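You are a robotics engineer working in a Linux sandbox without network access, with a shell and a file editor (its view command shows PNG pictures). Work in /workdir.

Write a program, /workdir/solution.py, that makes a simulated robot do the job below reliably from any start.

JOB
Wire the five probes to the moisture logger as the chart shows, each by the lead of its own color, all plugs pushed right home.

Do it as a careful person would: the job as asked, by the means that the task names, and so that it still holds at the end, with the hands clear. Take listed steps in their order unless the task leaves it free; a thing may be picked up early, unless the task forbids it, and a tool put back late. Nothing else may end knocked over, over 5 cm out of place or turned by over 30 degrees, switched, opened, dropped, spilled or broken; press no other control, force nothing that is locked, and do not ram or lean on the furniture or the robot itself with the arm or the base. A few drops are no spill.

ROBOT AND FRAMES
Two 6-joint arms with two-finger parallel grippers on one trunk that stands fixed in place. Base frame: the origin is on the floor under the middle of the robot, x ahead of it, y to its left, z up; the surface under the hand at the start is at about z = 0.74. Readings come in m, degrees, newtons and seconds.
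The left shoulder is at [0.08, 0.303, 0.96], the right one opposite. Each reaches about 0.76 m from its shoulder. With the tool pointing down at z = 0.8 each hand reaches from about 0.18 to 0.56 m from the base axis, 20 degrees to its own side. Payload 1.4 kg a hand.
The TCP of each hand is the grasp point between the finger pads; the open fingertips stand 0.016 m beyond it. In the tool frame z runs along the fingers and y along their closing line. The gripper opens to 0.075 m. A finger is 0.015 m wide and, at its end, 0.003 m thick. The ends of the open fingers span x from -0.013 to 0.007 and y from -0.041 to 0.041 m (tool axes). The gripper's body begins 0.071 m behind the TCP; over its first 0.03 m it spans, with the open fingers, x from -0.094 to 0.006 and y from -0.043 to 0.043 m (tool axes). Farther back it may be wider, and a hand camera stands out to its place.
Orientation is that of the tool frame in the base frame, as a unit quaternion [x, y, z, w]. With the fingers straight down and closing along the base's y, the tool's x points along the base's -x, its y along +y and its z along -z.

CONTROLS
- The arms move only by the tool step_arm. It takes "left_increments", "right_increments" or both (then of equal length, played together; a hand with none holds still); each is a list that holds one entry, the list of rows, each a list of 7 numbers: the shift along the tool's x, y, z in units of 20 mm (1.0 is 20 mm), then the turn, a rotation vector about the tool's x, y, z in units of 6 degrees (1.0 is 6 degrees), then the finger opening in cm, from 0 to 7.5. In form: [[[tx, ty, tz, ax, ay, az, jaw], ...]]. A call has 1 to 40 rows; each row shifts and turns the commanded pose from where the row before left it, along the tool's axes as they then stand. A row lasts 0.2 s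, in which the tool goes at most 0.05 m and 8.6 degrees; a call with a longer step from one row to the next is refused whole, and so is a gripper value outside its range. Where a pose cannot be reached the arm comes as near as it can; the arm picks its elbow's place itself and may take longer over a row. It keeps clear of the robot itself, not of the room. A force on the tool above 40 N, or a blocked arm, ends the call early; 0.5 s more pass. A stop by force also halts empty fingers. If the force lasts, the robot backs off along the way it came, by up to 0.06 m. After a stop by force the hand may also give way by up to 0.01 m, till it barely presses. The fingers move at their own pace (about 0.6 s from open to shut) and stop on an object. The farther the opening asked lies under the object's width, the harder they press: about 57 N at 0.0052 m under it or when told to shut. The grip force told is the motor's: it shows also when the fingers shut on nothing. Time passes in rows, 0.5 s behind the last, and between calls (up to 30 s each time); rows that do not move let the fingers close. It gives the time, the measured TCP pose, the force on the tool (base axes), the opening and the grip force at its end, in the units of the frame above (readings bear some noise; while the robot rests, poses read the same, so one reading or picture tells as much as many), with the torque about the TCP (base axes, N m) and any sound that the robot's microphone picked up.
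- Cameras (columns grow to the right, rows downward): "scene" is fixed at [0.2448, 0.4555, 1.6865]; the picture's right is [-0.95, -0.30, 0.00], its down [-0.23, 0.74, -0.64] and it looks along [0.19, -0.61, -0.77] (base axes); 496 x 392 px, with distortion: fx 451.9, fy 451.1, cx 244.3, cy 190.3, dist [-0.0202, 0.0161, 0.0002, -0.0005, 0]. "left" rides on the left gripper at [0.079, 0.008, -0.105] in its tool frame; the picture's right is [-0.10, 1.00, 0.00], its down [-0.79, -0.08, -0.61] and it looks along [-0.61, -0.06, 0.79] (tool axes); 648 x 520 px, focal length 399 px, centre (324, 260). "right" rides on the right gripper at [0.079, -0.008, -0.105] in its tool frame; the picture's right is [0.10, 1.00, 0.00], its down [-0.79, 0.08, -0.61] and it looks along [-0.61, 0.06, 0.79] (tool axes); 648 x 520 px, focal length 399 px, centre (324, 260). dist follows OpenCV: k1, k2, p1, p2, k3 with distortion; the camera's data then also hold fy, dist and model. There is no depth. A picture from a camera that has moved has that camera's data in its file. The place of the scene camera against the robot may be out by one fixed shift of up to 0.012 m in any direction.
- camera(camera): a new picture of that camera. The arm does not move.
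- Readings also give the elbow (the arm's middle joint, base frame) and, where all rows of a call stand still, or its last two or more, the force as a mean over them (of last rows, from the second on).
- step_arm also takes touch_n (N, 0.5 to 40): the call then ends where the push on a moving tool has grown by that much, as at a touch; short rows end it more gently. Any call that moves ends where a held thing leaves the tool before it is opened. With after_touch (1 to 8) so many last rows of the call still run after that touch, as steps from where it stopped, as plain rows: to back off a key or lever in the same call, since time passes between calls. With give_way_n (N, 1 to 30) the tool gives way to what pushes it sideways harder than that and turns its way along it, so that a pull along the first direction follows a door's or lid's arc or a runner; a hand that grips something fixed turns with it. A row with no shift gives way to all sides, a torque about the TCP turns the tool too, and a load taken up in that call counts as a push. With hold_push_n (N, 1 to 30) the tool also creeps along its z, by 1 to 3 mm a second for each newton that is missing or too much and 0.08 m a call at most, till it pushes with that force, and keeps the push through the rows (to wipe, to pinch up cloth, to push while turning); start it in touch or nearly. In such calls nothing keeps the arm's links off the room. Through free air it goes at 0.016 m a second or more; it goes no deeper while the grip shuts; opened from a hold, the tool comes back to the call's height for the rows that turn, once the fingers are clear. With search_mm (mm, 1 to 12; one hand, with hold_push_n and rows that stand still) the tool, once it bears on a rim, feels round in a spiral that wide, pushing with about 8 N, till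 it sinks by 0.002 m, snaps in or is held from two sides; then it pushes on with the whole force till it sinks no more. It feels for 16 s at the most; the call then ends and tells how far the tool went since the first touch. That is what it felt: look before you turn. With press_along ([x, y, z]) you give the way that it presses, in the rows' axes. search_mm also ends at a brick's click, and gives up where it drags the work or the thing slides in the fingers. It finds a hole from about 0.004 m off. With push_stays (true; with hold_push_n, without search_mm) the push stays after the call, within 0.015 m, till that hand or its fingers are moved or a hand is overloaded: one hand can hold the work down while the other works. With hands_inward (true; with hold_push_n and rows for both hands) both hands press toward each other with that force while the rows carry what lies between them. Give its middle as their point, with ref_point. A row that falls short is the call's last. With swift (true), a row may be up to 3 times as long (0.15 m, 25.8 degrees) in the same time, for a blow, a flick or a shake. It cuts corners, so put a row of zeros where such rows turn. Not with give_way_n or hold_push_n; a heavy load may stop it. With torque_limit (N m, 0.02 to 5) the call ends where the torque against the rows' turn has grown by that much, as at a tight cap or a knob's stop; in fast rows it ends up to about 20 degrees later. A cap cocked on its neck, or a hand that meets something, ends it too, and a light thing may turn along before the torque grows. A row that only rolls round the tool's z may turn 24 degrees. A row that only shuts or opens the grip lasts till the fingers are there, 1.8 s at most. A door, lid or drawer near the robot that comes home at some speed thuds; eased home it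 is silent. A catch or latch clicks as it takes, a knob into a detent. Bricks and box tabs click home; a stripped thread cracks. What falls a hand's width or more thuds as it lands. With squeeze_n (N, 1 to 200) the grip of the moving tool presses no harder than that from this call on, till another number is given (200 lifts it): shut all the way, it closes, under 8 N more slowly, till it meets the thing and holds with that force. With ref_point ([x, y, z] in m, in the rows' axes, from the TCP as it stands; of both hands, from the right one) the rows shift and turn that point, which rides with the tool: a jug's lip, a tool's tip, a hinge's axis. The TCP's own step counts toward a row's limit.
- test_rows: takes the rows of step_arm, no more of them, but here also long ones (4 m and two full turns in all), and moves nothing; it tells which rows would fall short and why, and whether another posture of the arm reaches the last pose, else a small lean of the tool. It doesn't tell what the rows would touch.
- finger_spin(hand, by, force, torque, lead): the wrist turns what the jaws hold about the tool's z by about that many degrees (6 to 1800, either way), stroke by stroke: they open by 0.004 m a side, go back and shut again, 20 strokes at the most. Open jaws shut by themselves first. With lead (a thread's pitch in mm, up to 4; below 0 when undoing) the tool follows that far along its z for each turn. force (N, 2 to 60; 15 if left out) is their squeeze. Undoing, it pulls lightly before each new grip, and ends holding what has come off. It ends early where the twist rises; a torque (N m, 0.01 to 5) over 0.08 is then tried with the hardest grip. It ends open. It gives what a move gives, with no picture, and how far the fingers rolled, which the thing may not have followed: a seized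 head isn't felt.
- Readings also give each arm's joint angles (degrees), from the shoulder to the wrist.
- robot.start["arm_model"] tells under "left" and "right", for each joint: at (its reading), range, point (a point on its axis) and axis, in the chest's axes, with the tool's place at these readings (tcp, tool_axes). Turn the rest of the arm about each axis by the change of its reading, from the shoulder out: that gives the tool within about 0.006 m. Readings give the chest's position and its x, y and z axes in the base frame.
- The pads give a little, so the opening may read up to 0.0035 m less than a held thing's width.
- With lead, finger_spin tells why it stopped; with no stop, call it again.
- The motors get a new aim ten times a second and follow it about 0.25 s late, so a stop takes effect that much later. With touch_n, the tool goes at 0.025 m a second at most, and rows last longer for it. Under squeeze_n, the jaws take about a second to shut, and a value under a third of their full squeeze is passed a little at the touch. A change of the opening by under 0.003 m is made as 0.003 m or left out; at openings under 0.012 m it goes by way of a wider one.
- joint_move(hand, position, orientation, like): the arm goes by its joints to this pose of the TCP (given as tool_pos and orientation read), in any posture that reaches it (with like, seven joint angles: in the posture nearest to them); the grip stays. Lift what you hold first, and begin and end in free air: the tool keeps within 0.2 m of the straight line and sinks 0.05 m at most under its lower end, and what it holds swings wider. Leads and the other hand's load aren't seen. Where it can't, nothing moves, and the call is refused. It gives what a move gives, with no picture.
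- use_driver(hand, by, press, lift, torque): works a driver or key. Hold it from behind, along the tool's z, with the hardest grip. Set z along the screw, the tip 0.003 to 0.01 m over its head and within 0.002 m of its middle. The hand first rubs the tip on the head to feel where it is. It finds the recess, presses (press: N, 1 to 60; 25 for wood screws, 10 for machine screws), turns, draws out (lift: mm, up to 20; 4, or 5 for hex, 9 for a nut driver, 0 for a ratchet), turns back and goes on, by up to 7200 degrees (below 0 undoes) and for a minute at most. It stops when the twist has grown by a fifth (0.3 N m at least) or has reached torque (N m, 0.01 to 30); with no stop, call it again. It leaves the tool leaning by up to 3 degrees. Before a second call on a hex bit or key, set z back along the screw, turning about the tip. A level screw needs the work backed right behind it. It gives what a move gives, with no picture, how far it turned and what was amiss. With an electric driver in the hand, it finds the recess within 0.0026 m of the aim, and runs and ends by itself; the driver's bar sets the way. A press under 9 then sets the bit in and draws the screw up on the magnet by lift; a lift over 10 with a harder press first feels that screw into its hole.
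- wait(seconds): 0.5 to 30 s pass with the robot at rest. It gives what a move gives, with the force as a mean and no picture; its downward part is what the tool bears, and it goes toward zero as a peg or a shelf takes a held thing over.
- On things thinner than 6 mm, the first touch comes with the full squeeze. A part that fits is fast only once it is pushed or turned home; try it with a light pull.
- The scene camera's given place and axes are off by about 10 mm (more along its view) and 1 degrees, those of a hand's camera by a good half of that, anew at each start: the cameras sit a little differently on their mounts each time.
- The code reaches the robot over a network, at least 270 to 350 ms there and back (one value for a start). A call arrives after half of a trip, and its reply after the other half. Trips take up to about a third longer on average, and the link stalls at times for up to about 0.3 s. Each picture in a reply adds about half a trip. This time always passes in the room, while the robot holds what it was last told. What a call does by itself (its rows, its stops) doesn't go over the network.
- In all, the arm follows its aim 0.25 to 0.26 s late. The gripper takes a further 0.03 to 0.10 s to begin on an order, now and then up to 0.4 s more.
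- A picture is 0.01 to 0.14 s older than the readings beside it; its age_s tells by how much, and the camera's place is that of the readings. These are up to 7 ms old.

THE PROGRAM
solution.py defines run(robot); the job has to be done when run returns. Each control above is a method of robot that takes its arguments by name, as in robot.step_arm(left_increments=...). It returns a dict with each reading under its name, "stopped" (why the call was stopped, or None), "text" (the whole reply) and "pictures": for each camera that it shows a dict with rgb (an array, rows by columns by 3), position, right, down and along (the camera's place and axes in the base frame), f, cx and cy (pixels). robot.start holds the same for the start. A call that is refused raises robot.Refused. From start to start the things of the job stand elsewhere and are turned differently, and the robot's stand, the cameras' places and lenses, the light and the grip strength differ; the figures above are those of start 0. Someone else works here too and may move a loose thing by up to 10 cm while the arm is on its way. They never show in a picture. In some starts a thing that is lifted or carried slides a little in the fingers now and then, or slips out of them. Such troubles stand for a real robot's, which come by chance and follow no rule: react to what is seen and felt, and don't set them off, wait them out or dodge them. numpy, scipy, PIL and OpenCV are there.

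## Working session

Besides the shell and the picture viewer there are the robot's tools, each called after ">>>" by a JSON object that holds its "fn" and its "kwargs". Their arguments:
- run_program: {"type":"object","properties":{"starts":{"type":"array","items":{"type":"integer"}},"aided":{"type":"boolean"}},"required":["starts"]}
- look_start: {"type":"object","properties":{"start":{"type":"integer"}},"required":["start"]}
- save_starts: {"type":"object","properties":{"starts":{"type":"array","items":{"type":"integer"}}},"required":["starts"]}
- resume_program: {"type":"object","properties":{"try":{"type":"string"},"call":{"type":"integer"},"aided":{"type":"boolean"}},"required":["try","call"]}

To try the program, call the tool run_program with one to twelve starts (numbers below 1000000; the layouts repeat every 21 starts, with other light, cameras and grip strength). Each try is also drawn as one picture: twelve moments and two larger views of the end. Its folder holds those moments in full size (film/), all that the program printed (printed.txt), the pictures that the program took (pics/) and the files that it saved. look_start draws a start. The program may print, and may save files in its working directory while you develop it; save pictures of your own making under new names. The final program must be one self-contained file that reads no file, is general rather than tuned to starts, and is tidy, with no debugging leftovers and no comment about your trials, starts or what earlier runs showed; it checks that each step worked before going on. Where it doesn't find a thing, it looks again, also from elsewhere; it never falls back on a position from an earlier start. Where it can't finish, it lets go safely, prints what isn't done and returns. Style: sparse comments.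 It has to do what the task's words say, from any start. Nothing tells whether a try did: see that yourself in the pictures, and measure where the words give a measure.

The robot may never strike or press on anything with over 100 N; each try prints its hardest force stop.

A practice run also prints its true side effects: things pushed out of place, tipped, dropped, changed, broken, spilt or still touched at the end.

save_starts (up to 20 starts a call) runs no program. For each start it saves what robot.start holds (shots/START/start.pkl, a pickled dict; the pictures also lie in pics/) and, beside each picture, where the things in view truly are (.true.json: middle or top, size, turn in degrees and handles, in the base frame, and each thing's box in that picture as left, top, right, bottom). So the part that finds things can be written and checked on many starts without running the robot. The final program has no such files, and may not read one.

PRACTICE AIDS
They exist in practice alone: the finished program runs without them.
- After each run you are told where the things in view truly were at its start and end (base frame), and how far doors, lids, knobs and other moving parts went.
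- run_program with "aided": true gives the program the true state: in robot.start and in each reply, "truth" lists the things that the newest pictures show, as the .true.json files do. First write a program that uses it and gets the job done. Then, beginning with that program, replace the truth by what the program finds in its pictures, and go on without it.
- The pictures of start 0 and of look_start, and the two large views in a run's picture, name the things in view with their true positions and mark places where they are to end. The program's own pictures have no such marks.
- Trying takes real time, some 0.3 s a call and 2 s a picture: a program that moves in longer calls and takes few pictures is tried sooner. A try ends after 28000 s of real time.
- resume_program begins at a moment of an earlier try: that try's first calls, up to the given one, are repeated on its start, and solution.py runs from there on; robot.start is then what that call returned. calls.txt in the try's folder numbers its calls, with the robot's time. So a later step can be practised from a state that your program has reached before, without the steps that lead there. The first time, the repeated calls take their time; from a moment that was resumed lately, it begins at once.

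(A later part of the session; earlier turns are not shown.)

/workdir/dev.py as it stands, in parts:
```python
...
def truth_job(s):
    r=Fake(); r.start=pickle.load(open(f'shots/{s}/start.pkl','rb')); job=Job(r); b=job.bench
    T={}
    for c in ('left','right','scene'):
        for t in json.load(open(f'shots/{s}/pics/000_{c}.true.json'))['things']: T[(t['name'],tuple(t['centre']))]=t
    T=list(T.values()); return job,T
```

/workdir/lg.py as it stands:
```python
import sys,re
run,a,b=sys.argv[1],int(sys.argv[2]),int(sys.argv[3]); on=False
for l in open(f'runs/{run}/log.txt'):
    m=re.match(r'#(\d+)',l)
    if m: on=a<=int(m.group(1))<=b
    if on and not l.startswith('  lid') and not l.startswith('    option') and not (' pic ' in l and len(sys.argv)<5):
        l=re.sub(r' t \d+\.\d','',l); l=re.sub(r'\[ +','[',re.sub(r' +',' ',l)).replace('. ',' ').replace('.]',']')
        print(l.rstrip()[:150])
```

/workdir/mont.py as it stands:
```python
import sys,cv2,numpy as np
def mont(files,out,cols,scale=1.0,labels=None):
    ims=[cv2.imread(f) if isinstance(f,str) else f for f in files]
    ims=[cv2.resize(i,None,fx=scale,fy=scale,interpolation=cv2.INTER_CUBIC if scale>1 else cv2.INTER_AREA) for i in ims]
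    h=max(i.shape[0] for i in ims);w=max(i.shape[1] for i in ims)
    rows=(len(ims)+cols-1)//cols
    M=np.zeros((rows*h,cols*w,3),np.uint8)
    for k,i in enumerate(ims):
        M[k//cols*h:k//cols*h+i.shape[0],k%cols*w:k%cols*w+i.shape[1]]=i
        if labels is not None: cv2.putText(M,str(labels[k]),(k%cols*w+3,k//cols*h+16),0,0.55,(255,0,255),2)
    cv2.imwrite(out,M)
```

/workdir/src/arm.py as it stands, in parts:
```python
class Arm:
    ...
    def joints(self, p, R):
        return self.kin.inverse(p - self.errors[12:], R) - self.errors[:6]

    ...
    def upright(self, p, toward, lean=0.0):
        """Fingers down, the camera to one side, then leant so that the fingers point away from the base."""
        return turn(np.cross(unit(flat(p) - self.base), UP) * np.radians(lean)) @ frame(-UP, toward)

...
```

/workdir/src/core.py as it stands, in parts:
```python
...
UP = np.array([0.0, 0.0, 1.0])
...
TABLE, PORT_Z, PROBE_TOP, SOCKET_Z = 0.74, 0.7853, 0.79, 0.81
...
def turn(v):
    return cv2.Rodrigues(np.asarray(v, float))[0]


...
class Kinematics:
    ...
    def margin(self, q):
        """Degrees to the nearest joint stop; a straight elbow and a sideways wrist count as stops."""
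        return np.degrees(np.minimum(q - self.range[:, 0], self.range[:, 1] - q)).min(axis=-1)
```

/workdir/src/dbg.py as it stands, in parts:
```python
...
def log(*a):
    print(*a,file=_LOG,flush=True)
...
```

View /workdir/v/a.png

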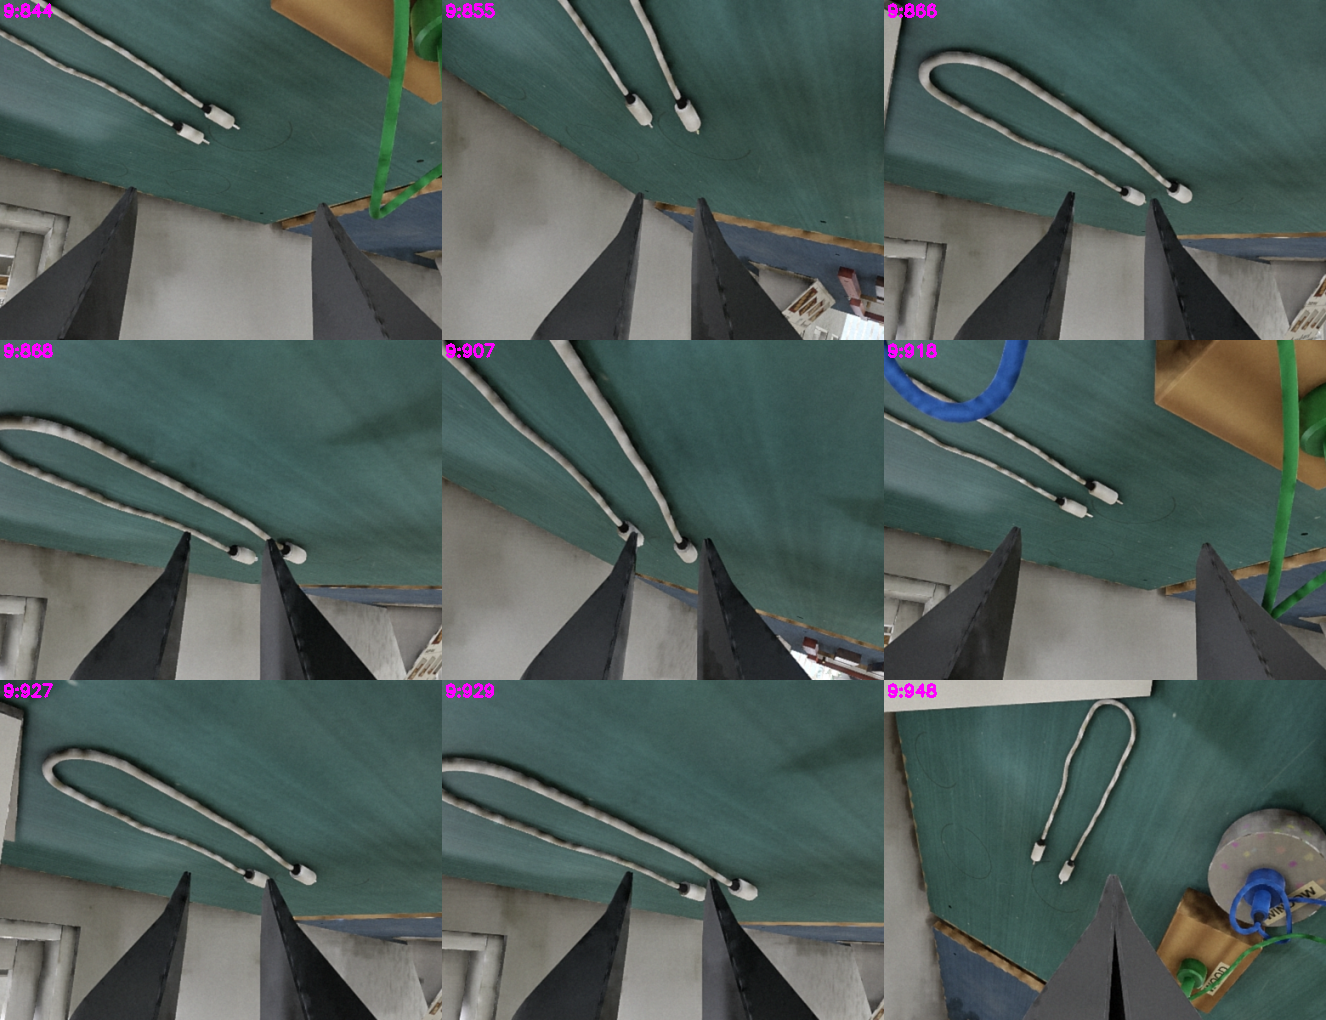

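```bash
cd /workdir; cat > t38.py <<'E'
import glob,re,collections
S=collections.defaultdict(lambda:[0,0])
for d in sorted(glob.glob('runs/02[0-2]*')+glob.glob('runs/01[89]*')):
    g=None
    for l in open(d+'/log.txt'):
        if l.startswith('grasp'):
            w=l.split(); a=[float(x) for x in re.findall(r'-?\d+\.?\d*',l.split('cost')[1])]
            g=('cord' if w[2]=='0.002' else 'plug',round(a[3]),abs(round(a[2])),round(abs(abs(abs(a[1])-90)-90)))
        if l.startswith('  holds') and g:
            S[g[:3]][0 if 'True' in l else 1]+=1; g=None
for k in sorted(S): print(k,S[k])
E
python3 t38.py; cat dev.py t36.py | head -70
```

```text
('cord', -44, 0) [1, 8]
('cord', -44, 8) [0, 2]
('cord', -44, 15) [0, 3]
('cord', -36, 0) [2, 0]
('cord', -36, 8) [2, 0]
('cord', -36, 15) [1, 3]
('cord', -24, 0) [4, 1]
('cord', -24, 8) [1, 0]
('cord', -24, 15) [0, 1]
('cord', 0, 0) [17, 10]
('cord', 0, 8) [1, 0]
('cord', 12, 0) [2, 0]
('plug', -41, 0) [1, 1]
('plug', -41, 8) [1, 1]
('plug', -41, 16) [2, 1]
('plug', -41, 24) [2, 4]
('plug', -41, 31) [0, 13]
('plug', -33, 0) [8, 0]
('plug', -33, 8) [2, 1]
('plug', -33, 16) [1, 0]
('plug', -33, 24) [1, 0]
('plug', -24, 0) [9, 0]
('plug', -24, 8) [10, 0]
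('plug', -24, 16) [2, 4]
('plug', -24, 24) [1, 17]
('plug', -24, 31) [0, 7]
('plug', -15, 0) [7, 2]
('plug', -15, 6) [4, 1]
('plug', -15, 12) [5, 0]
('plug', -12, 0) [11, 1]
('plug', -12, 8) [8, 1]
('plug', -12, 16) [5, 0]
('plug', -12, 24) [4, 0]
('plug', -12, 31) [1, 0]
('plug', -8, 0) [12, 2]
('plug', -8, 6) [4, 0]
('plug', -8, 12) [1, 0]
('plug', 0, 0) [135, 3]
('plug', 0, 6) [5, 3]
('plug', 0, 8) [22, 1]
('plug', 0, 12) [1, 0]
('plug', 0, 16) [15, 0]
('plug', 0, 24) [7, 0]
('plug', 0, 31) [5, 3]
('plug', 8, 0) [45, 3]
('plug', 8, 6) [6, 0]
('plug', 8, 12) [1, 0]
('plug', 12, 0) [1, 0]
('plug', 12, 8) [1, 0]
('plug', 12, 16) [1, 1]
('plug', 12, 24) [1, 0]
('plug', 12, 31) [1, 4]
('plug', 15, 0) [90, 0]
('plug', 15, 6) [3, 1]
('plug', 15, 12) [2, 0]
('plug', 22, 0) [7, 0]
('plug', 22, 6) [3, 0]
('plug', 22, 12) [3, 1]
('plug', 24, 16) [1, 1]
('plug', 24, 31) [1, 0]
import pickle,glob,time,sys,json,os
from mont import mont
OFFLINE=True
for _f in ('core','dbg','view','arm','see','bench','plan','job'): exec(compile(open(f'/workdir/src/{_f}.py').read(),f'/workdir/src/{_f}.py','exec'))
def bgr(v): return v.rgb[...,::-1].copy()
def dots(im,uv,c=(0,255,255),r=1):
    for p in np.reshape(uv,(-1,2)):
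        if np.all(np.abs(p)<3000): cv2.circle(im,(int(round(p[0]*8)),int(round(p[1]*8))),int(r*8),c,-1,cv2.LINE_AA,3)
class Fake:
    Refused=Exception
def load(run,only=None):
    run=run if run.startswith('runs') else 'runs/'+run
    S=pickle.load(open(run+'/state.pkl','rb')); r=Fake(); r.start=S['start']; job=Job(r)
    for a in job.arms:
        a.errors=np.r_[S['errors'][a.side],0,0,0][:15]; p,R=a.told; pic=r.start['pictures'][a.side]
        a.mount=S['mounts'][a.side] if 'mounts' in S else (R.T@(pic['position']-p),R.T@camera_axes(pic))
    job.bench.__dict__.update(S['bench']); views=[]
    files=sorted(glob.glob(run+'/pics/*.png'),key=lambda f:int(os.path.basename(f).split('_')[0])); files=[f for f in files if '/000_' not in f and 'scene' not in f]
    files=files[-len(S['views']):]
    for d,f in zip(S['views'],files):
        if only is not None and d['n'] not in only: continue
        a=job.arms[d['side']=='right']; a.opening=d['opening']; a.q=d['q']; a.held=d.get('held')
        v=View(dict(d['picture'],rgb=cv2.imread(f)[...,::-1]),a); v.n=d['n']; v.truth=d['truth']; v.file=f; views.append(v)
    return job,views
def load_rec(s):
    f=f'v/rec{s}.pkl'
    r=Fake(); r.start=pickle.load(open(f'shots/{s}/start.pkl','rb')); job=Job(r); views=[]
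    for k,e in enumerate(pickle.load(open(f'runs/012_start{s}/rec.pkl','rb'))):
        a=job.arms[e['side']=='right']; a.opening=e['opening']; v=View(e['pic'],a); v.n=k; v.truth=e['truth']; views.append(v)
    b=job.bench
    if not os.path.exists(f):
        sights=[(v,find_rings(v),find_sockets(v)) for v in views]
        for v,rings,_ in sights:
            P=v.on_plane(rings,PORT_Z); row=row_of_ports(P)
            if row is not None: b.set_ports(P[row])
        tips=[]
        for a in job.arms:
            own=[v for v in views[:12] if v.arm is a]; tips.append((own[0],find_fingertips(own)))
        b.guess_sockets(sights)
        for l in(True,False): b.calibrate(job.arms,tips,sights,l)
        pickle.dump((b.logger,b.sockets,[a.errors for a in job.arms]),open(f,'wb'))
    b.logger,b.sockets,E=pickle.load(open(f,'rb'))
    for a,e in zip(job.arms,E): a.errors=e
    for v in views: v.place()
    return job,views
def mosaic(job,V,z=0.743,cell=0.0015):
    y0=job.bench.logger[1]
    xs=np.arange(0.85,0.22,-cell); ys=np.arange(y0+0.62,y0-0.55,-cell)
    P=np.dstack(np.meshgrid(xs,ys,[z],indexing='ij')); best=np.zeros(P.shape[:2]); im=np.zeros(P.shape,np.uint8)
    for v in V:
        d=v.origin-P; w=d[...,2]/lengths(d)*v.shows(P); m=w>best; best[m]=w[m]; im[m]=sample(bgr(v),v.project(P))[m]
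    return im,lambda p:np.stack([(ys[0]-p[...,1])/cell,(xs[0]-p[...,0])/cell],-1)
BGR=dict(blue=(255,120,0),green=(0,255,0),yellow=(0,255,255),white=(255,255,255),red=(0,0,255))
def draw_bench(job,im,px):
    b=job.bench
    xs=np.arange(0.22,0.85,0.002); ys=np.arange(-1,1,0.002); P=np.dstack(np.meshgrid(xs,ys,[TABLE+0.02],indexing='ij'))
    dots(im,px(P[abs(b.clearance(P))<0.0008]),(255,0,255),0.5); dots(im,px(P[abs(b.mapped(b.ground,P))<0.0015]),(255,255,0),0.5)
def truth_job(s):
    r=Fake(); r.start=pickle.load(open(f'shots/{s}/start.pkl','rb')); job=Job(r); b=job.bench
    T={}
    for c in ('left','right','scene'):
        for t in json.load(open(f'shots/{s}/pics/000_{c}.true.json'))['things']: T[(t['name'],tuple(t['centre']))]=t
    T=list(T.values()); return job,T
from dev import *
import re
def first(run):
    job,V=load(run,set(range(0,75)))
    ck=sorted(glob.glob(f'runs/{run}/ck*.pkl'),key=lambda f:int(f.split('ck')[-1][:-4]))[0]
    S=pickle.load(open(ck,'rb')); b=job.bench; b.__dict__.update(S['bench']); V=[v for v in V if v.n<S['n']-1]
    for c in COLOURS: b.cords[c]=trace_cord(find_cord(V,c,b,TABLE+0.009,0.6),None)[0]
```

```bash
cd /workdir; cat > t39.py <<'E'
from dev import *
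job,T=truth_job(0)
for a in job.arms: print(a.side,a.base,np.degrees(a.kin.range).round(0).T, np.abs(a.kin.links), a.kin.wrist)
a=job.arms[1]
for lean in range(0,91,10):
    out=[]
    for roll in (0,90):
        r=np.arange(0.3,0.9,0.002); P=a.base+np.outer(r,[1,0,0])+(TABLE+0.002)*UP
        R=a.upright(P[0],turn(UP*np.radians(roll))@np.array([-1.,0,0]),lean)
        q=a.joints(P-0.016*R[:,2],R); m=a.kin.margin(q)
        out.append((r[m>2].max().round(3),r[m>10].max().round(3)) if (m>10).any() else None)
    print(lean,out)
for s in range(21):
    job,T=truth_job(s); line=''
    for c in ('green','red','white'):
        P=[t for t in T if t['name']==c+' probe plug']
        best=None
        for t in P:
            ce=np.array(t['centre']); 
        line+=f' {c[0]}:'+' '.join('(%d,%d>%d)'%(t['centre'][0]*1000,t['centre'][1]*1000,t['yaw']) for t in P)
    lg=[t for t in T if 'logger' in t['name']]
    print(s,lg and (np.array(lg[0]['centre'][:2])*1000,lg[0]['yaw']),line)
E
python3 t39.py
```

```text
left [0.1 0.3 0. ] [[-148.  -88.   34.  -88.   13. -118.]
 [ 173.  118.  165.   88.  167.  118.]] [0.3 0.3 0.1] [-0.  -0.  -0.2]
right [ 0.1 -0.3  0. ] [[-148.  -88.   34.  -88.   13. -118.]
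 [ 173.  118.  165.   88.  167.  118.]] [0.3 0.3 0.1] [-0.   0.  -0.2]
0 [(np.float64(0.48), np.float64(0.472)), (np.float64(0.522), np.float64(0.514))]
10 [(np.float64(0.526), np.float64(0.516)), (np.float64(0.568), np.float64(0.56))]
20 [(np.float64(0.57), np.float64(0.562)), (np.float64(0.612), np.float64(0.602))]
30 [(np.float64(0.616), np.float64(0.606)), (np.float64(0.652), np.float64(0.644))]
40 [(np.float64(0.656), np.float64(0.648)), (np.float64(0.688), np.float64(0.68))]
50 [(np.float64(0.694), np.float64(0.686)), (np.float64(0.718), np.float64(0.71))]
60 [(np.float64(0.722), np.float64(0.714)), (np.float64(0.738), np.float64(0.73))]
70 [(np.float64(0.744), np.float64(0.736)), (np.float64(0.748), np.float64(0.74))]
80 [(np.float64(0.754), np.float64(0.746)), (np.float64(0.746), np.float64(0.738))]
90 [(np.float64(0.752), np.float64(0.742)), (np.float64(0.73), np.float64(0.722))]
0 (array([ 379., -265.]), -89.0)  g:(614,-166>-161) (657,-144>-159) r:(669,-456>37) (718,-458>168) w:(502,153>-171) (547,167>-171)
1 []  g:(593,-154>-165) (637,-135>-162) r:(594,-509>-170) w:(472,243>166) (520,240>161)
2 (array([ 386., -266.]), -91.0)  g:(606,-252>-170) (652,-239>-168) r:(629,-461>173) w:(595,24>152) (641,9>155)
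3 (array([ 378., -220.]), -89.0)  g:(585,-222>-171) (628,-200>-162) r:(645,-425>14) (689,-444>146) w:(625,100>-156) (666,126>-154)
4 (array([ 375., -220.]), -90.0)  g:(601,-137>170) (648,-130>180) r:(597,-436>25) (644,-447>156) w:(600,119>-153) (639,147>-156)
5 []  g:(653,-81>154) (698,-99>152) r:(636,-486>39) (684,-486>170) w:(722,85>125) (765,62>138)
6 (array([ 426., -216.]), -89.0)  g:(629,-105>-178) (675,-89>-169) r:(635,-481>43) (683,-477>174) w:(550,272>114) (588,243>129)
7 (array([ 380., -231.]), -88.0)  g:(650,-232>165) (698,-230>174) r:(641,-392>-6) (682,-418>137) w:(488,190>137) (529,164>-156)
8 (array([ 378., -213.]), -95.0)  g:(606,-218>-177) (651,-200>-167) r:(610,-455>52) (657,-443>-177) w:(614,136>-158) (655,160>-159)
9 (array([ 378., -230.]), -88.0)  g:(603,-196>166) (651,-193>175) r:(582,-431>34) (630,-434>166) w:(715,75>151) (762,68>160)
10 (array([ 380., -260.]), -87.0)  g:(605,-133>140) (646,-159>142) r:(651,-438>39) (699,-437>170) w:(609,201>-168)
11 (array([ 375., -220.]), -90.0)  g:(661,-243>176) (707,-231>-175) r:(641,-442>30) (689,-448>161) w:(649,95>176)
12 (array([ 437., -208.]), -89.0)  g:(665,-198>139) (709,-219>143) r:(662,-390>146) (706,-410>150) w:(619,258>140) (660,232>135)
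13 (array([ 375., -220.]), -90.0)  g:(596,-132>164) (644,-132>171) r:(564,-471>15) (608,-490>146) w:(647,195>146) (694,183>156)
14 (array([ 425., -220.]), -90.0)  g:(657,-146>155) (700,-166>145) r:(642,-481>20) (687,-497>151) w:(589,241>161) (636,232>161)
15 []  g:(598,381>169) (646,386>178) r:(601,85>44) (649,90>175) w:(588,641>178) (634,656>-172)
16 (array([ 379., -223.]), -94.0)  g:(587,-214>152) (635,-215>169) r:(614,-387>-120) (661,-396>154) w:(488,246>-179) (535,255>178)
17 (array([379., 293.]), -87.0)  g:(610,400>148) (656,388>157) r:(595,41>26) (642,30>157) w:(523,758>164) (570,749>161)
18 (array([ 376., -226.]), -89.0)  g:(609,-76>5) (655,-87>162) r:(603,-451>33) (651,-456>164) w:
19 (array([ 381., -232.]), -88.0)  g:(607,-89>167) (655,-85>176) r:(639,-433>39) (687,-432>170) w:(488,228>-156) (529,253>-154)
20 (array([ 382., -218.]), -91.0)  g:(610,-265>159) (656,-278>154) r:(600,-483>152) (644,-502>144) w:(534,235>159) (581,245>-180)
```

```bash
cd /workdir; python3 dg.py 022_start5 022_start12 022_start16 022_start13| cut -c1-240
```

```text
== runs/022_start5
55 y (373,117>101)(420,128>98)v1 port:10.0 GR[-12,0,0][0,0,0] 87 W 50 37 26 21 HO 23 Ht1......pp SEATED
123 y (369,66>98)v1 probe:3.2 GR[-12,0,15][-2,0,0] 68 W 45 39 29 15 13 12 Ht1...pppp SEATED
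180 b (376,-493>108)(421,-478>107)v1 port:4.5 GR[0,0,8][0,1,2] 79 W 50 37 21 17 HO 19 Ht2.....pppppp SEATED
249 b (483,193>76)v1 probe:inf GL[160,0,0] unseen
255 b (485,195>77)v1 probe:inf tr0.29 tr0.46 b (485,194>79)v6 probe:inf GLc[0,0,12][-3,0,3] DRAW
290 b (331,171>177)v1 probe:inf GL[0,0,0][1,0,4] put[430,-57]
310 logger b (439,-37>-90)v1 probe:inf GR[0,8,0][0,3,0] put[433,-64]
330 b (434,-30>-91)v1 probe:inf GR[0,8,0][-1,0,0] put[433,-64]
348 b (433,-36>-88)v1 probe:inf GR[0,8,0][-1,0,0] put[433,-64]
366 g (685,-96>64)v2 port:inf GR[160,24,-41][1,-3,0] MISS
383 g (689,-95>69)v1 port:inf tr0.31 g (690,-96>73)(643,-83>66)v3 port:inf GRc[180,8,-24][1,-2,3] HO
412 g (448,74>93)v1 port:inf tr0.39 g (449,75>92)(538,223>41)v3 port:23.0 GL[-25,0,-15][2,0,4] 101? W 27? 27? 28? 99 W 17? 31? 5? 100 99 W 54? 29? 32? 101? 27 HO 102? 101 FAILED put[404,-53] HO
494 sock g (400,-27>-84)v1 port:22.4 GL[180,0,0][3,2,2] MISS
509 g (396,-30>-89)v1 port:41.1 logger tr0.12 tr0.16 tr0.25 g (394,-29>-85)(656,201>-20)v9 port:41.2 GL[180,0,-33][1,3,1] put[404,-45] HO
553 g (399,-11>-60)v1 port:inf tr0.14 tr0.15 tr0.26 g (397,-6>-57)(635,148>-30)v9 port:5.5 GR[0,0,15][-3,1,-1] 71 W 46 20? 17? 21 HO 21 Ht3...pppppp SEATED
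634 g (420,148>60)v1 probe:inf GL[180,16,-24] unseen
641 g (420,149>60)v1 probe:inf tr0.26 tr0.46 g (429,150>58)v6 probe:inf GLc[0,0,0][-1,1,5] DRAW
676 g (640,80>16)v1 probe:inf GL[160,8,-41] ! replan 6.9 ! replan 9.5[3,-2,1] put[404,-55]
696 g (452,-16>-25)v1 probe:8.4 GR[0,6,22][-1,1,0] 60 W 21? 20? 18? 32 30 Ht4....pp STOP@753p STOP@755p STOP@757pp SEATED
762 r (628,-489>86)(675,-489>91)v1 port:inf GR[0,-16,-24] unseen
766 r (622,-487>87)(668,-486>89)v1 port:inf GR[0,-24,-24][2,2,1] put[425,-385] HO
788 r (420,-422>59)v1 port:2.7 GR[0,0,15][-2,-4,2] 68 W 39 29 16 14 HO 17 16 Ht1...p SEATED
840 r (463,-556>-82)v1 probe:inf GR[180,0,0][0,0,2] put[395,-394]
859 r (449,-388>92)v1 probe:inf GR[0,-8,0][-1,-2,3] put[395,-394]
879 r (411,-395>104)v1 probe:inf GR[0,0,0][0,-3,4] put[395,-394]
898 r (416,-409>122)v1 probe:inf GR[0,0,-12] unseen[3,-2,3] put[395,-394]
917 r (423,-415>131)v1 probe:inf GR[0,0,-12] unseen[0,2,4] put[395,-394]
936 r (423,-412>128)v1 probe:inf GR[0,0,-12] unseen[3,-1,3] put[395,-394]
955 w (713,84>61)(756,61>62)v1 port:inf GL[-160,31,-41][0,-3,1] MISS REACH@971
973 w (721,85>58)(760,63>61)v1 port:inf tr0.42 w (714,86>57)(752,65>61)v3 port:inf GL[-160,31,-41][1,-3,0] MISS
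994 w (724,88>61)(759,63>62)v1 port:inf tr0.46 w (718,90>60)(752,65>59)v3 port:inf GL[-160,31,-41][0,-2,1] MISS REACH@1015
1017 w (731,85>56)(760,62>61)v1 port:inf tr0.39 w (724,87>54)(752,65>62)v3 port:inf GL[-160,31,-41][-1,-2,0] MISS REACH@1037
1039 w (728,85>55)(755,64>63)v1 port:inf tr0.37 w (725,85>55)(752,65>61)v3 port:inf GL[-160,31,-41][0,-2,0] MISS REACH@1059
1061 w (728,85>56)(754,64>62)v1 port:inf tr0.46 w (726,87>54)(752,66>61)v3 port:inf GL[-160,31,-41][0,-3,0] MISS
== runs/022_start12
55 y (406,196>126)(443,223>127)v1 port:18.2 GL[0,0,0][0,-2,3] put[454,-44] HO
81 logger y (452,-20>-92)v1 port:3.9 GR[0,0,-8] unseen[-1,-5,1] 90? W 35 21 20 HO logger 22 H-t5 22 Ht7...............ppppp SEATED
200 y (399,60>112)v1 probe:1.8 GR[0,0,15][-2,1,-1] 68 W 52 34 30 24 24 23 Ht0......ppp SEATED
270 b (416,-442>118)(460,-419>113)v1 port:4.1 GR[0,0,15][-1,-2,1] 67 W 41 30 20 17 HO 18 Ht0...ppp SEATED
325 b (414,176>-93)v1 probe:inf GL[0,0,0] unseen
331 b (413,178>84)v1 probe:inf logger sock tr0.25 tr0.41 b (419,187>85)v6 probe:inf GLc[0,0,0][-1,0,9] MISS
358 b (415,176>84)v1 probe:inf tr0.17 tr0.4 b (419,187>83)v6 probe:inf GLc[0,0,0][-2,-1,9] MISS
384 b (415,177>84)v1 probe:inf tr0.24 tr0.44 b (419,187>85)v6 probe:inf GLc[0,0,0][-1,1,8] MISS
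410 b (415,177>84)v1 probe:inf tr0.32 sock tr0.46 b (414,179>85)v6 probe:inf GLc[0,0,0][-2,-1,8] MISS
436 sock b (415,177>86)v1 probe:inf tr0.35 sock tr0.46 b (415,179>83)v6 probe:inf GRc[180,0,0] unseen
455 g (657,-194>61)(700,-214>58)v1 port:inf GR[180,24,-12][-2,-1,1] put[416,-376] HO
476 logger g (413,-411>96)v1 port:4.5 GR[0,0,15][-2,-2,1] 67 W 45 34 26 25 HO 28 H-t4 28 H-t4 30 Ht4...pppppp SEATED
539 g (445,-447>-99)v1 probe:11.4 GR[0,0,0][1,1,4] 86 W 51 50 47 39 37 sock 37 H-t2 38 38 Ht1......... STOP@627p STOP@629p STOP@631p STOP@633p STOP@635p STOP@637p STOP@639p STOP@641p STOP@643p STOP@645p STOP@647p STOP@649p STOP@651p STOP@65
669 g v1 probe:inf tr0.14 sock tr0.44 g (491,-198>-154)v6 probe:inf GRc[180,0,0][5,-2,-6] DRAW STOP@696
699 g v1 probe:inf tr0.27 tr0.41 g v6 probe:inf GRc[180,0,0][0,-2,11] DRAW
729 g v1 probe:inf tr0.2 tr0.29 tr0.3 g v9 probe:inf GRc[0,0,0][0,0,10] MISS
765 g v1 probe:inf tr0.19 tr0.28 tr0.39 g (507,-165>-150)v9 probe:17.9 GR[0,6,-8] unseen
791 g v1 probe:inf tr0.24 tr0.28 tr0.3 g (493,-210>109)v9 probe:inf GRc[0,0,0][1,0,10] DRAW
827 g v1 probe:inf tr0.29 logger tr0.09 logger tr0.1 g v9 probe:inf GRc[180,0,0] unseen
850 logger g v1 probe:inf tr0.12 logger tr0.21 tr0.07 g v9 probe:inf GRc[-160,0,0] unseen
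873 r (653,-388>71)(698,-408>67)v1 port:inf GR[0,-31,0][2,2,1] put[595,-438] HO REACH@895
897 r (650,-459>-162)(795,-454>22)v1 port:inf GR[0,16,-24] unseen[-2,0,2] put[595,-438] HO
917 r (637,-453>-176)(802,-458>27)v1 port:inf GR[0,16,-24] unseen
921 r (637,-453>-171)(801,-460>29)v2 port:inf tr0.18 tr0.24 tr0.24 logger tr0.24 tr0.36 r (634,-452>-169)(798,-458>27)v9 port:inf GRc[140,0,-44][2,-4,2] HO
977 r (762,-590>-120)(756,-623>-20)v2 port:inf tr0.38 r (758,-592>-127)(753,-621>-25)v3 port:inf GRc[180,-15,-36][1,1,2] HO
1008 r (728,-457>142)(738,-530>-42)v2 port:inf tr0.23 tr0.29 r (726,-456>143)(734,-529>-39)v6 port:inf GRc[0,8,-24] unseen
1026 w (607,256>67)(645,230>59)v1 port:inf tr0.06 tr0.33 w (605,260>67)(634,234>59)v6 port:inf
1042 w (607,260>68)(646,234>60)v1 port:inf tr0.07 tr0.47 w (597,260>68)(634,234>59)v6 port:inf
1056 w (607,261>68)(646,234>59)v1 port:inf tr0.02 tr0.43 w (604,260>67)(648,245>59)v6 port:inf
1070 w (608,260>68)(646,233>59)v1 port:inf tr0.1 tr0.36 w (606,261>68)(634,234>60)v6 port:inf
1084 w (607,260>68)(646,233>60)v1 port:inf tr0.1 tr0.46 w (605,260>68)(634,234>59)v6 port:inf
1098 w (608,260>68)(646,234>60)v1 port:inf tr0.04 tr0.44 w (605,260>67)(634,235>59)v6 port:inf
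== runs/022_start16
54 y (357,58>82)(310,64>78)v1 port:7.2 GR[-25,0,15][-2,0,-4] 68 W 54 45 33 24 19 HO 21 Ht2...pppppp SEATED
116 y (351,23>62)v1 probe:inf GL[0,0,0][0,-1,1] put[397,-48]
137 y (399,53>138)v1 probe:9.5 GR[-25,0,-15] unseen
143 y (399,55>137)v1 probe:29.5 tr0.29 tr0.45 y (398,53>136)v6 probe:29.5 GLc[0,0,0][-1,-2,2] DRAW
180 y (346,51>151)v1 probe:6.3 GR[0,0,0][1,-1,-2] 86 W 30? 32? 32? 77 W 54 45 50 39 35 32 34 H-t5 33 H-t3 37 Ht4...pppppp SEATED
260 b (351,-464>116)(392,-442>116)v1 port:5.5 GR[12,0,8][0,-3,1] 78 W 54 40 24 23 HO 23 Ht2....pppppp SEATED
323 b (380,143>76)v1 probe:12.6 GL[0,0,15][-3,-1,-1] 71 W 54 27 42 42 Ht4. STOP@358. STOP@361p STOP@363p STOP@365p STOP@367p STOP@369p STOP@371p SEATED
375 g (626,-210>88)(579,-209>89)v1 port:10.1 GR[12,-6,15][-1,4,0] 68 W 50 48 33 27 26 22 20 HO 22 Ht5...pppppp SEATED
440 g (400,105>78)v1 probe:6.1 GL[0,0,15][-2,-1,0] 70 W 51 50 53? 66 W 44 40 54? 60? 63? 68 W 52 42 51? 69 FAILED put[382,-47]
504 g (393,-20>-146)v1 probe:6.6 GL[0,0,0][2,0,2] 82? W 68? 69? 73? FAILED put[382,-47]
535 g (393,-81>121)v1 probe:inf GR[-140,0,0] unseen
541 g (467,14>12)v1 probe:inf GL[180,-16,-33] unseen
548 sock g (376,-88>101)v1 probe:inf tr0.0 tr0.0 tr0.0 g (402,0>-178)v9 probe:6.5 GL[0,0,0] unseen
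575 g (392,-85>117)v1 probe:inf tr0.0 tr0.0 tr0.0 g (409,-17>18)v9 probe:27.5 GL[180,0,0] unseen
602 g (387,-82>-75)v1 probe:32.6 tr0.0 tr0.0 tr0.0 g (399,-15>-129)v9 probe:46.1 GL[0,0,0] unseen
629 g (391,-82>117)v1 probe:inf tr0.0 tr0.0 tr0.0 g (473,-21>16)v9 probe:16.1 GL[-12,-6,15] unseen
657 g (377,-86>-84)v1 probe:34.8 tr0.0 tr0.0 tr0.0 g (416,-7>54)v9 probe:66.4 GL[0,0,0] unseen
684 r (582,-273>82)(686,-357>50)v1 port:11.2 GR[0,0,0][-2,-1,4] 86 W 34? 33? 29? 75 W 37 28 54 20 28 HO 28 H-t1 28 H-t1 27 H-t1 28 H-t1 27 28 H-t1 28 H-t1 27 H-t1 27 H-t1 27 FAILED put[376,-377] HO
779 r (389,-418>146)v1 port:9.1 GR[0,0,0][4,-2,3] 82 W 48? 51? 49? 46 W 44 31 22? 26? 17 HO 16 H-t2 16 H-t1 15 H-t2 16 H-t3 16 16 H-t3 16 H-t1 16 H-t2 16 H-t2 16 FAILED put[376,-377] HO
869 r (378,-430>138)v1 port:9.5 GR[0,0,0][2,1,3] 82? W 54? 25? 37? 41 W 30 27? 25? 29? 19 HO 20 H-t2 19 H-t1 19 H-t0 19 H-t1 19 19 H-t2 19 H-t1 18 H-t1 18 H-t2 19 FAILED put[376,-377] HO
959 r (384,-426>149)v1 port:9.6 GR[0,0,0][2,1,3] 82? W 33? 48? 46? 48 W 39 22? 8? 18 HO 18 H-t5 19 H-t11 18 H-t3 19 H-t2 18 19 H-t4 18 H-t2 18 H-t2 19 H-t1 19 FAILED put[376,-377] HO
1047 r (383,-417>147)v1 port:9.3 GR[0,0,0][3,1,3] 82 W -8? 21? 37? 42 W 44 38 11? 20 HO 20 H-t3 20 H-t3 20 H-t3 20 H-t2 20 20 H-t2 20 H-t3 21 H-t3 20 H-t3 20 FAILED put[376,-377] HO
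1135 r (387,-412>151)v1 port:9.4 GR[0,0,-8] unseen[3,-2,3] 90? W 52? 16? 47 26 22 HO 22 H-t5 22 H-t4 23 H-t4 22 H-t5 24 22 H-t5 22 H-t4 23 H-t4 22 H-t5 22 FAILED put[376,-377] HO
1212 r (384,-413>140)v1 port:9.3 GR[0,0,0][1,-2,3] 82 W 46? 11? 20? 31 HO 30 H-t5 31 H-t4 32 H-t3 32 H-t4 32 31 H-t5 30 H-t4 32 H-t3 32 H-t4 32 FAILED put[376,-377] HO
1288 r (385,-415>149)v1 port:9.2 GR[0,0,0][2,1,3] 82 W 13? 34? 33? 39 W 37 36? 36? 38? 22 HO 22 H-t2 22 H-t2 21 H-t2 22 H-t5 22 23 H-t2 23 H-t3 22 H-t3 22 H-t2 22 FAILED put[376,-377] HO
1378 r (380,-416>149)v1 port:9.4 GR[0,0,0][1,-2,3] 82 W -9? 13? 23? 30 HO 27 H-t5 30 H-t3 30 H-t5 29 H-t5 29 30 H-t3 29 H-t4 31 H-t4 30 H-t4 29 FAILED put[376,-377] HO
1454 r (393,-415>140)v1 port:9.0 GR[0,0,0][2,-2,3] 82 W -7? 22? 37? 37 W 37 32? 28? 29 HO 29 H-t3 29 H-t3 29 H-t3 29 H-t3 29 29 H-t2 29 H-t3 31 H-t3 30 H-t5 29 FAILED put[376,-377] HO
1543 w (482,256>114)(526,263>101)v1 port:inf GL[180,0,0][0,-1,4] put[352,-35] HO STOP@1566
1568 w v1 port:inf tr0.37 w (404,38>-67)(468,274>0)v3 port:11.0 GR[0,0,0] unseen
1581 w (460,261>-9)(386,41>-65)v2 port:31.1 GL[180,0,0][-1,1,3] put[352,-35] HO STOP@1606
1608 w (393,52>-45)v1 port:25.4 tr0.16 tr0.44 w (387,53>-45)(544,261>27)v6 port:5.4 GR[0,0,15][-2,1,-3] 67 W 53 51 53 53 52 69 W 54? 50? 53? 72 W 35? 35? 38? 100 FAILED put[375,-397] HO
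1689 logger w (367,-427>74)v1 port:5.4 GR[0,0,15][-3,-4,1] 69 W 47 32 23 22 HO 23 Ht1...p SEATED
1739 w (355,-501>-101)v1 probe:2.9 GR[0,0,15][-4,2,1] 74 W 46 39 25 23 22 Ht2....... STOP@1824..... 23 23 Ht2.....
== runs/022_start13
54 y (422,182>118)(461,208>122)v1 port:17.2 GL[0,-8,0][2,-3,3] put[400,-37] HO
79 y (402,-5>-81)v1 port:3.4 GR[0,0,8][-2,2,1] 86 W 53 51 23 20 HO 22 Ht2...pppppp SEATED
135 y (446,96>37)v1 probe:inf GR[-160,0,-41] unseen
143 y (443,96>38)v1 probe:inf tr0.31 tr0.42 y (444,98>41)v6 probe:inf GLc[0,0,0][3,-1,8] DRAW
181 y (408,82>43)v1 probe:inf GR[180,0,-12][-3,2,2] put[387,-387]
201 y (388,-418>110)v1 probe:3.6 GR[25,0,8][-2,-2,2] 76 W 53 31 27 19 18 18 Ht1...p SEATED
249 b (317,-446>75)(366,-456>72)v1 port:4.1 GR[0,0,15][-2,-1,1] 67 W 44 34 27 22 21 HO 23 H-t3 23 Ht1...pp SEATED
308 b (408,162>79)v1 probe:inf GL[0,0,0][0,0,5] put[400,-47]
330 b (396,-17>-136)v1 probe:6.7 GR[0,0,-8][0,-2,-2] MISS
347 b (369,-16>-150)v1 probe:6.3 GR[0,0,0][1,2,-2] 82? W 26 23 44 W 34 29 16 21 20 Ht3..p SEATED
397 g (591,-129>90)(639,-128>92)v1 port:13.5 GR[0,-6,0][2,-1,3] 86 W 49? 38? 43? 79 W 47 40 34 28 21 21 HO 22 Ht2...pppppp SEATED
471 g (360,133>81)v1 probe:12.5 GL[0,0,15][-1,-2,2] 67 W 54 54 54 47? 68 W 54 54 54? 70 W 52 54 54 54 54 57 FAILED put[385,-47]
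538 sock g (462,21>106)v1 probe:inf tr0.36 tr0.46 g (463,26>105)v6 probe:inf GRc[180,0,0][2,1,8] DRAW
570 g (355,77>-128)v1 probe:12.0 GR[0,0,-8][-3,2,1] 96 W 54 54 49 43 38 49 W 48? 30? 23? 37 39 Ht9.... STOP@643p STOP@645p STOP@647p STOP@649p STOP@651p STOP@653p STOP@655p STOP@657p STOP@659p STOP@661p SEATED
665 r (561,-469>69)(605,-487>68)v1 port:8.7 GR[0,-6,-15][2,-2,2] 103? W 20? 5? 50? 94 93? 94? FAILED put[372,-397] HO
705 r (374,-434>113)v1 port:10.3 GR[0,0,-8][-4,6,4] 93 W 53? 47 23 33 HO 33 Ht2....pppppp SEATED
765 r (361,-594>-95)v1 probe:9.9 GR[12,0,0][1,2,2] 86 W 48 41 25 23 23 Ht1...ppp SEATED
813 w (641,193>77)(681,183>75)v1 port:inf GL[180,16,-12][4,2,5] put[385,-37] HO
838 w (382,-10>-86)v1 port:4.2 GR[0,0,8][-2,1,1] 77 W 54 40 21 20 HO 21 Ht3...pppppp SEATED
896 w (358,-567>-81)v1 probe:5.0 GR[25,0,15][-3,2,1] 68 W 49 35 26 16 17 18 Ht2....p SEATED
```

```bash
cd /workdir; python3 lg.py 022_start11 650 680 | cut -c1-200; python3 lg.py 022_start16 352 374| cut -c1-200; grep -m2 -A0 "stopped" runs/022_start11/log.txt | cut -c150-900
```

```text
 held 650 green alpha 37.5 [3 -0.1] score 9.8 TRUE 12/42
#651 right p [502.5 76.7 869.3] lag [0.4 1.3 0.4 -1.1 0.8 0.5] F [0.5 -1.2 2.4] open 11.8 58.8 elbow 63.7 63.8
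 held 652 green alpha 38.5 [3 -0.2] score 10.1 TRUE 32/42
 hole 652 [1.1 2.7 -0 ] seat 0.8 true [0.513, 0.084, 0.856] tilt 5 yaw 175.0
#653 right p [508.2 85.6 859.4] lag [0.5 1.4 -1.4 0.6 0.7 0.6] F [-10 -8.7 -0.5] open 11.8 58.5 elbow 59.8 59.9
#654 right p [507.1 83.3 847.6] lag [0.1 1.7 -0.3 0.1 -0 -0 ] F [-2.3 -2.7 3.2] open 11.8 59.2 elbow 59.8 60.0
#655 right p [507.9 82.7 847.4] lag [0.1 1.9 0.1 -0.3 0.1 0.1] F [-7.7 -5.5 2.8] open 11.8 59.3 elbow 59.8 59.7
 offset 656 [0 -0.2] score 0.66 shift [0.8 -1.8] tip [2.1 -0.8 -0.9] true [0.517, 0.09, 0.835] tilt 7 yaw 175.0
#657 right p [505.3 79.4 839.9] lag [0 5.5 3.6 8.1 0.9 -0.4] F [1.4 1.7 15 ] open 11.8 59.4 elbow 60.0 60.0
 pressed -7.6
 offset 658 [-7.4 0.3] score 0.22 shift [-5.5 -9.2] tip [-1 -4.7 -8.5] true [0.516, 0.09, 0.831] tilt 8 yaw 175.0
#659 right p [506.5 81 842 ] lag [-0.1 8 4.3 11.5 1 -0.8] F [0.7 1.2 3.3] open 11.8 58.9 elbow 60.2 60.5 ['stopped in row 3 (right hand): the arm was 
 push 16 0 0 False
#661 right p [506.1 82 842.6] lag [-0.1 8.4 6.5 12 1.1 -0.7] F [0.5 1.6 3.3] open 11.8 59.0 elbow 59.1 59.3 ['stopped in row 7 (right hand): the arm w
 push 19 0 0 False
#663 right p [505.4 81.7 841.3] lag [-0.1 9.9 6.4 14.4 1.1 -0.9] F [2.4 1.8 3.7] open 11.8 58.9 elbow 58.8 59.1 ['stopped in row 7 (right hand): the a
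 push 22 0 0 False
#665 right p [506.3 81 841.8] lag [0.1 11.6 6.3 17.3 1.2 -0.8] F [-2.2 -2.5 2.5] open 11.8 58.7 elbow 60.0 60.1 ['stopped in row 8 (right hand): the a
 push 25 0 0 False
#667 right p [506.6 81.4 842.9] lag [-0.4 10.5 6.1 14.7 1.5 -0.8] F [0.5 0.4 2.7] open 11.8 58.7 elbow 49.8 50.0 ['stopped in row 7 (right hand): the 
 push 24 3 0 False
#669 right p [503.5 79.2 837.4] lag [-0.2 8.3 6.4 12.5 -0.3 0.1] F [0.5 0.1 2.9] open 11.8 59.0 elbow 67.8 67.9 ['stopped in row 7 (right hand): the a
 push 24 -3 0 False
#671 right p [505.3 79.1 837.7] lag [-0.4 10 6.1 16.3 -0.8 0.6] F [2.1 1.6 2.7] open 11.8 59.6 elbow 58.3 58.5 ['stopped in row 7 (right hand): the ar
 push 24 0 3 False
#673 right p [502 81.4 836.8] lag [0.1 10.9 5.4 16.1 1.4 -1.6] F [-0.3 -1.1 3.7] open 11.8 58.7 elbow 62.0 62.2 ['stopped in row 7 (right hand): the a
 push 24 0 -3 False
#675 right p [504.2 81 838.4] lag [-0.2 10.3 5.6 14.5 -2.1 0.6] F [1.3 1.6 3.3] open 11.8 59.1 elbow 37.9 38.4 ['stopped in row 7 (right hand): the ar
 push 24 6 0 False
#677 right p [502.2 78.6 832.5] lag [-0.5 8 5.5 11.4 -1.6 0.3] F [-0.4 -1.1 3 ] open 11.8 58.7 elbow 74.9 75.2 ['heard: snap', 'stopped in row 7 (righ
 push 24 -6 0 True
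#679 right p [502.6 79.4 833.9] lag [-0 0.1 -0.2 0.3 -0 0 ] F [-0.3 -0.9 -0.3] open 11.8 59.1 elbow 74.9 75.0
 pushed True
SEATED green probe
#680 right p [502.6 79.4 833.9] lag [-0 0.1 -0.2 0.2 -0.1 -0 ] F [0.3 0 -1 ] open 23.8 0.1 elbow 74.9 74.9
 held 352 blue alpha 42.5 [5.1 0.3] score 9.8 TRUE 38/46
 hole 352 [-2.3 -0.1 0 ] seat 0.9 true [0.52, -0.095, 0.859] tilt 4 yaw 147.0
#353 left p [510.3 -80.6 860.9] lag [-0.3 1.6 -1.7 -0.8 0.6 -0.5] F [-8.9 6.8 0 ] open 11.8 59.2 elbow 67.4 67.5
#354 left p [504.6 -83.8 849.9] lag [-0.2 1.9 -0.2 -0.1 -0.1 -0.1] F [-1.5 0.5 1.7] open 11.8 58.5 elbow 67.5 67.5
#355 left p [504 -84.3 848.8] lag [-0.1 2.1 -0.2 -0 -0 -0.1] F [-2.8 2.8 3 ] open 11.8 59.2 elbow 67.5 67.5
 offset 356 [-1.5 1.7] score 0.24 shift [-2.8 -1.5] tip [-1 -0.9 -1.1] true [0.521, -0.094, 0.836] tilt 5 yaw 147.0
#357 left p [501.2 -87.6 844.8] lag [0.8 2.4 1 3 -1.6 1 ] F [4.4 -1.6 6.2] open 11.8 59.0 elbow 67.9 68.0
#358 left p [505.5 -82.5 841.5] lag [0.1 5.8 3.9 10.2 0.9 -0.4] F [-0.7 0.4 3.1] open 11.8 59.4 elbow 68.2 68.1 ['stopped in row 4 (left hand): the ar
 pressed -6.2
 offset 360 [-13.2 0.8] score 0.24 shift [-1.3 1.7] tip [1.1 0.3 -7.2] true [0.521, -0.096, 0.829] tilt 5 yaw 147.0
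#361 left p [505.8 -81.8 840.9] lag [0 7.8 4.8 13.3 1.4 -0.6] F [-0.2 0 2.5] open 11.8 58.9 elbow 68.4 68.5 ['stopped in row 7 (left hand): the arm wa
 push 16 0 0 False
#363 left p [505.7 -81.2 840.1] lag [-0.1 8.9 5.7 15.5 1.3 -0.8] F [2.1 -1.1 3.6] open 11.8 59.0 elbow 68.6 68.6 ['stopped in row 7 (left hand): the a
 push 19 0 0 False
#365 left p [505 -80.4 839.3] lag [-0.1 10.6 5.5 18.7 1.5 -0.9] F [-0.6 0.6 2.1] open 11.8 59.3 elbow 69.8 69.7 ['stopped in row 8 (left hand): the ar
 push 22 0 0 False
#367 left p [503.8 -79.8 837.7] lag [-0.1 11.6 6.6 20.9 1.7 -0.7] F [0.3 1.1 2.5] open 11.8 59.2 elbow 70.7 70.7 ['stopped in row 9 (left hand): the a
 push 25 0 0 False
#369 left p [505 -79.9 838.5] lag [-0.3 10.8 6 18.5 1.8 -0.9] F [2.2 -1.1 3.6] open 11.8 58.9 elbow 63.4 63.1 ['stopped in row 8 (left hand): the arm 
 push 24 3 0 False
#371 left p [500.3 -81.7 833.3] lag [-0.5 8.3 6.8 16.6 0.1 -0.3] F [0.5 -0.8 1.7] open 11.8 59.1 elbow 77.0 76.9 ['heard: snap', 'stopped in row 7 (le
 push 24 -3 0 True
#373 left p [501.3 -82.8 835.7] lag [0 0 0 -0 0 0] F [0.1 0.6 -0.3] open 11.8 59.0 elbow 76.9 76.9
 pushed True
SEATED blue probe
#374 left p [501.3 -82.8 835.7] lag [0 0 0 -0 0 0] F [-0.2 -0.1 0 ] open 23.7 0.0 elbow 76.9 76.9
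t hand): the arm was blocked; the commanded pose is now the measured one']

t hand): the arm was blocked; the commanded pose is now the measured one']
```

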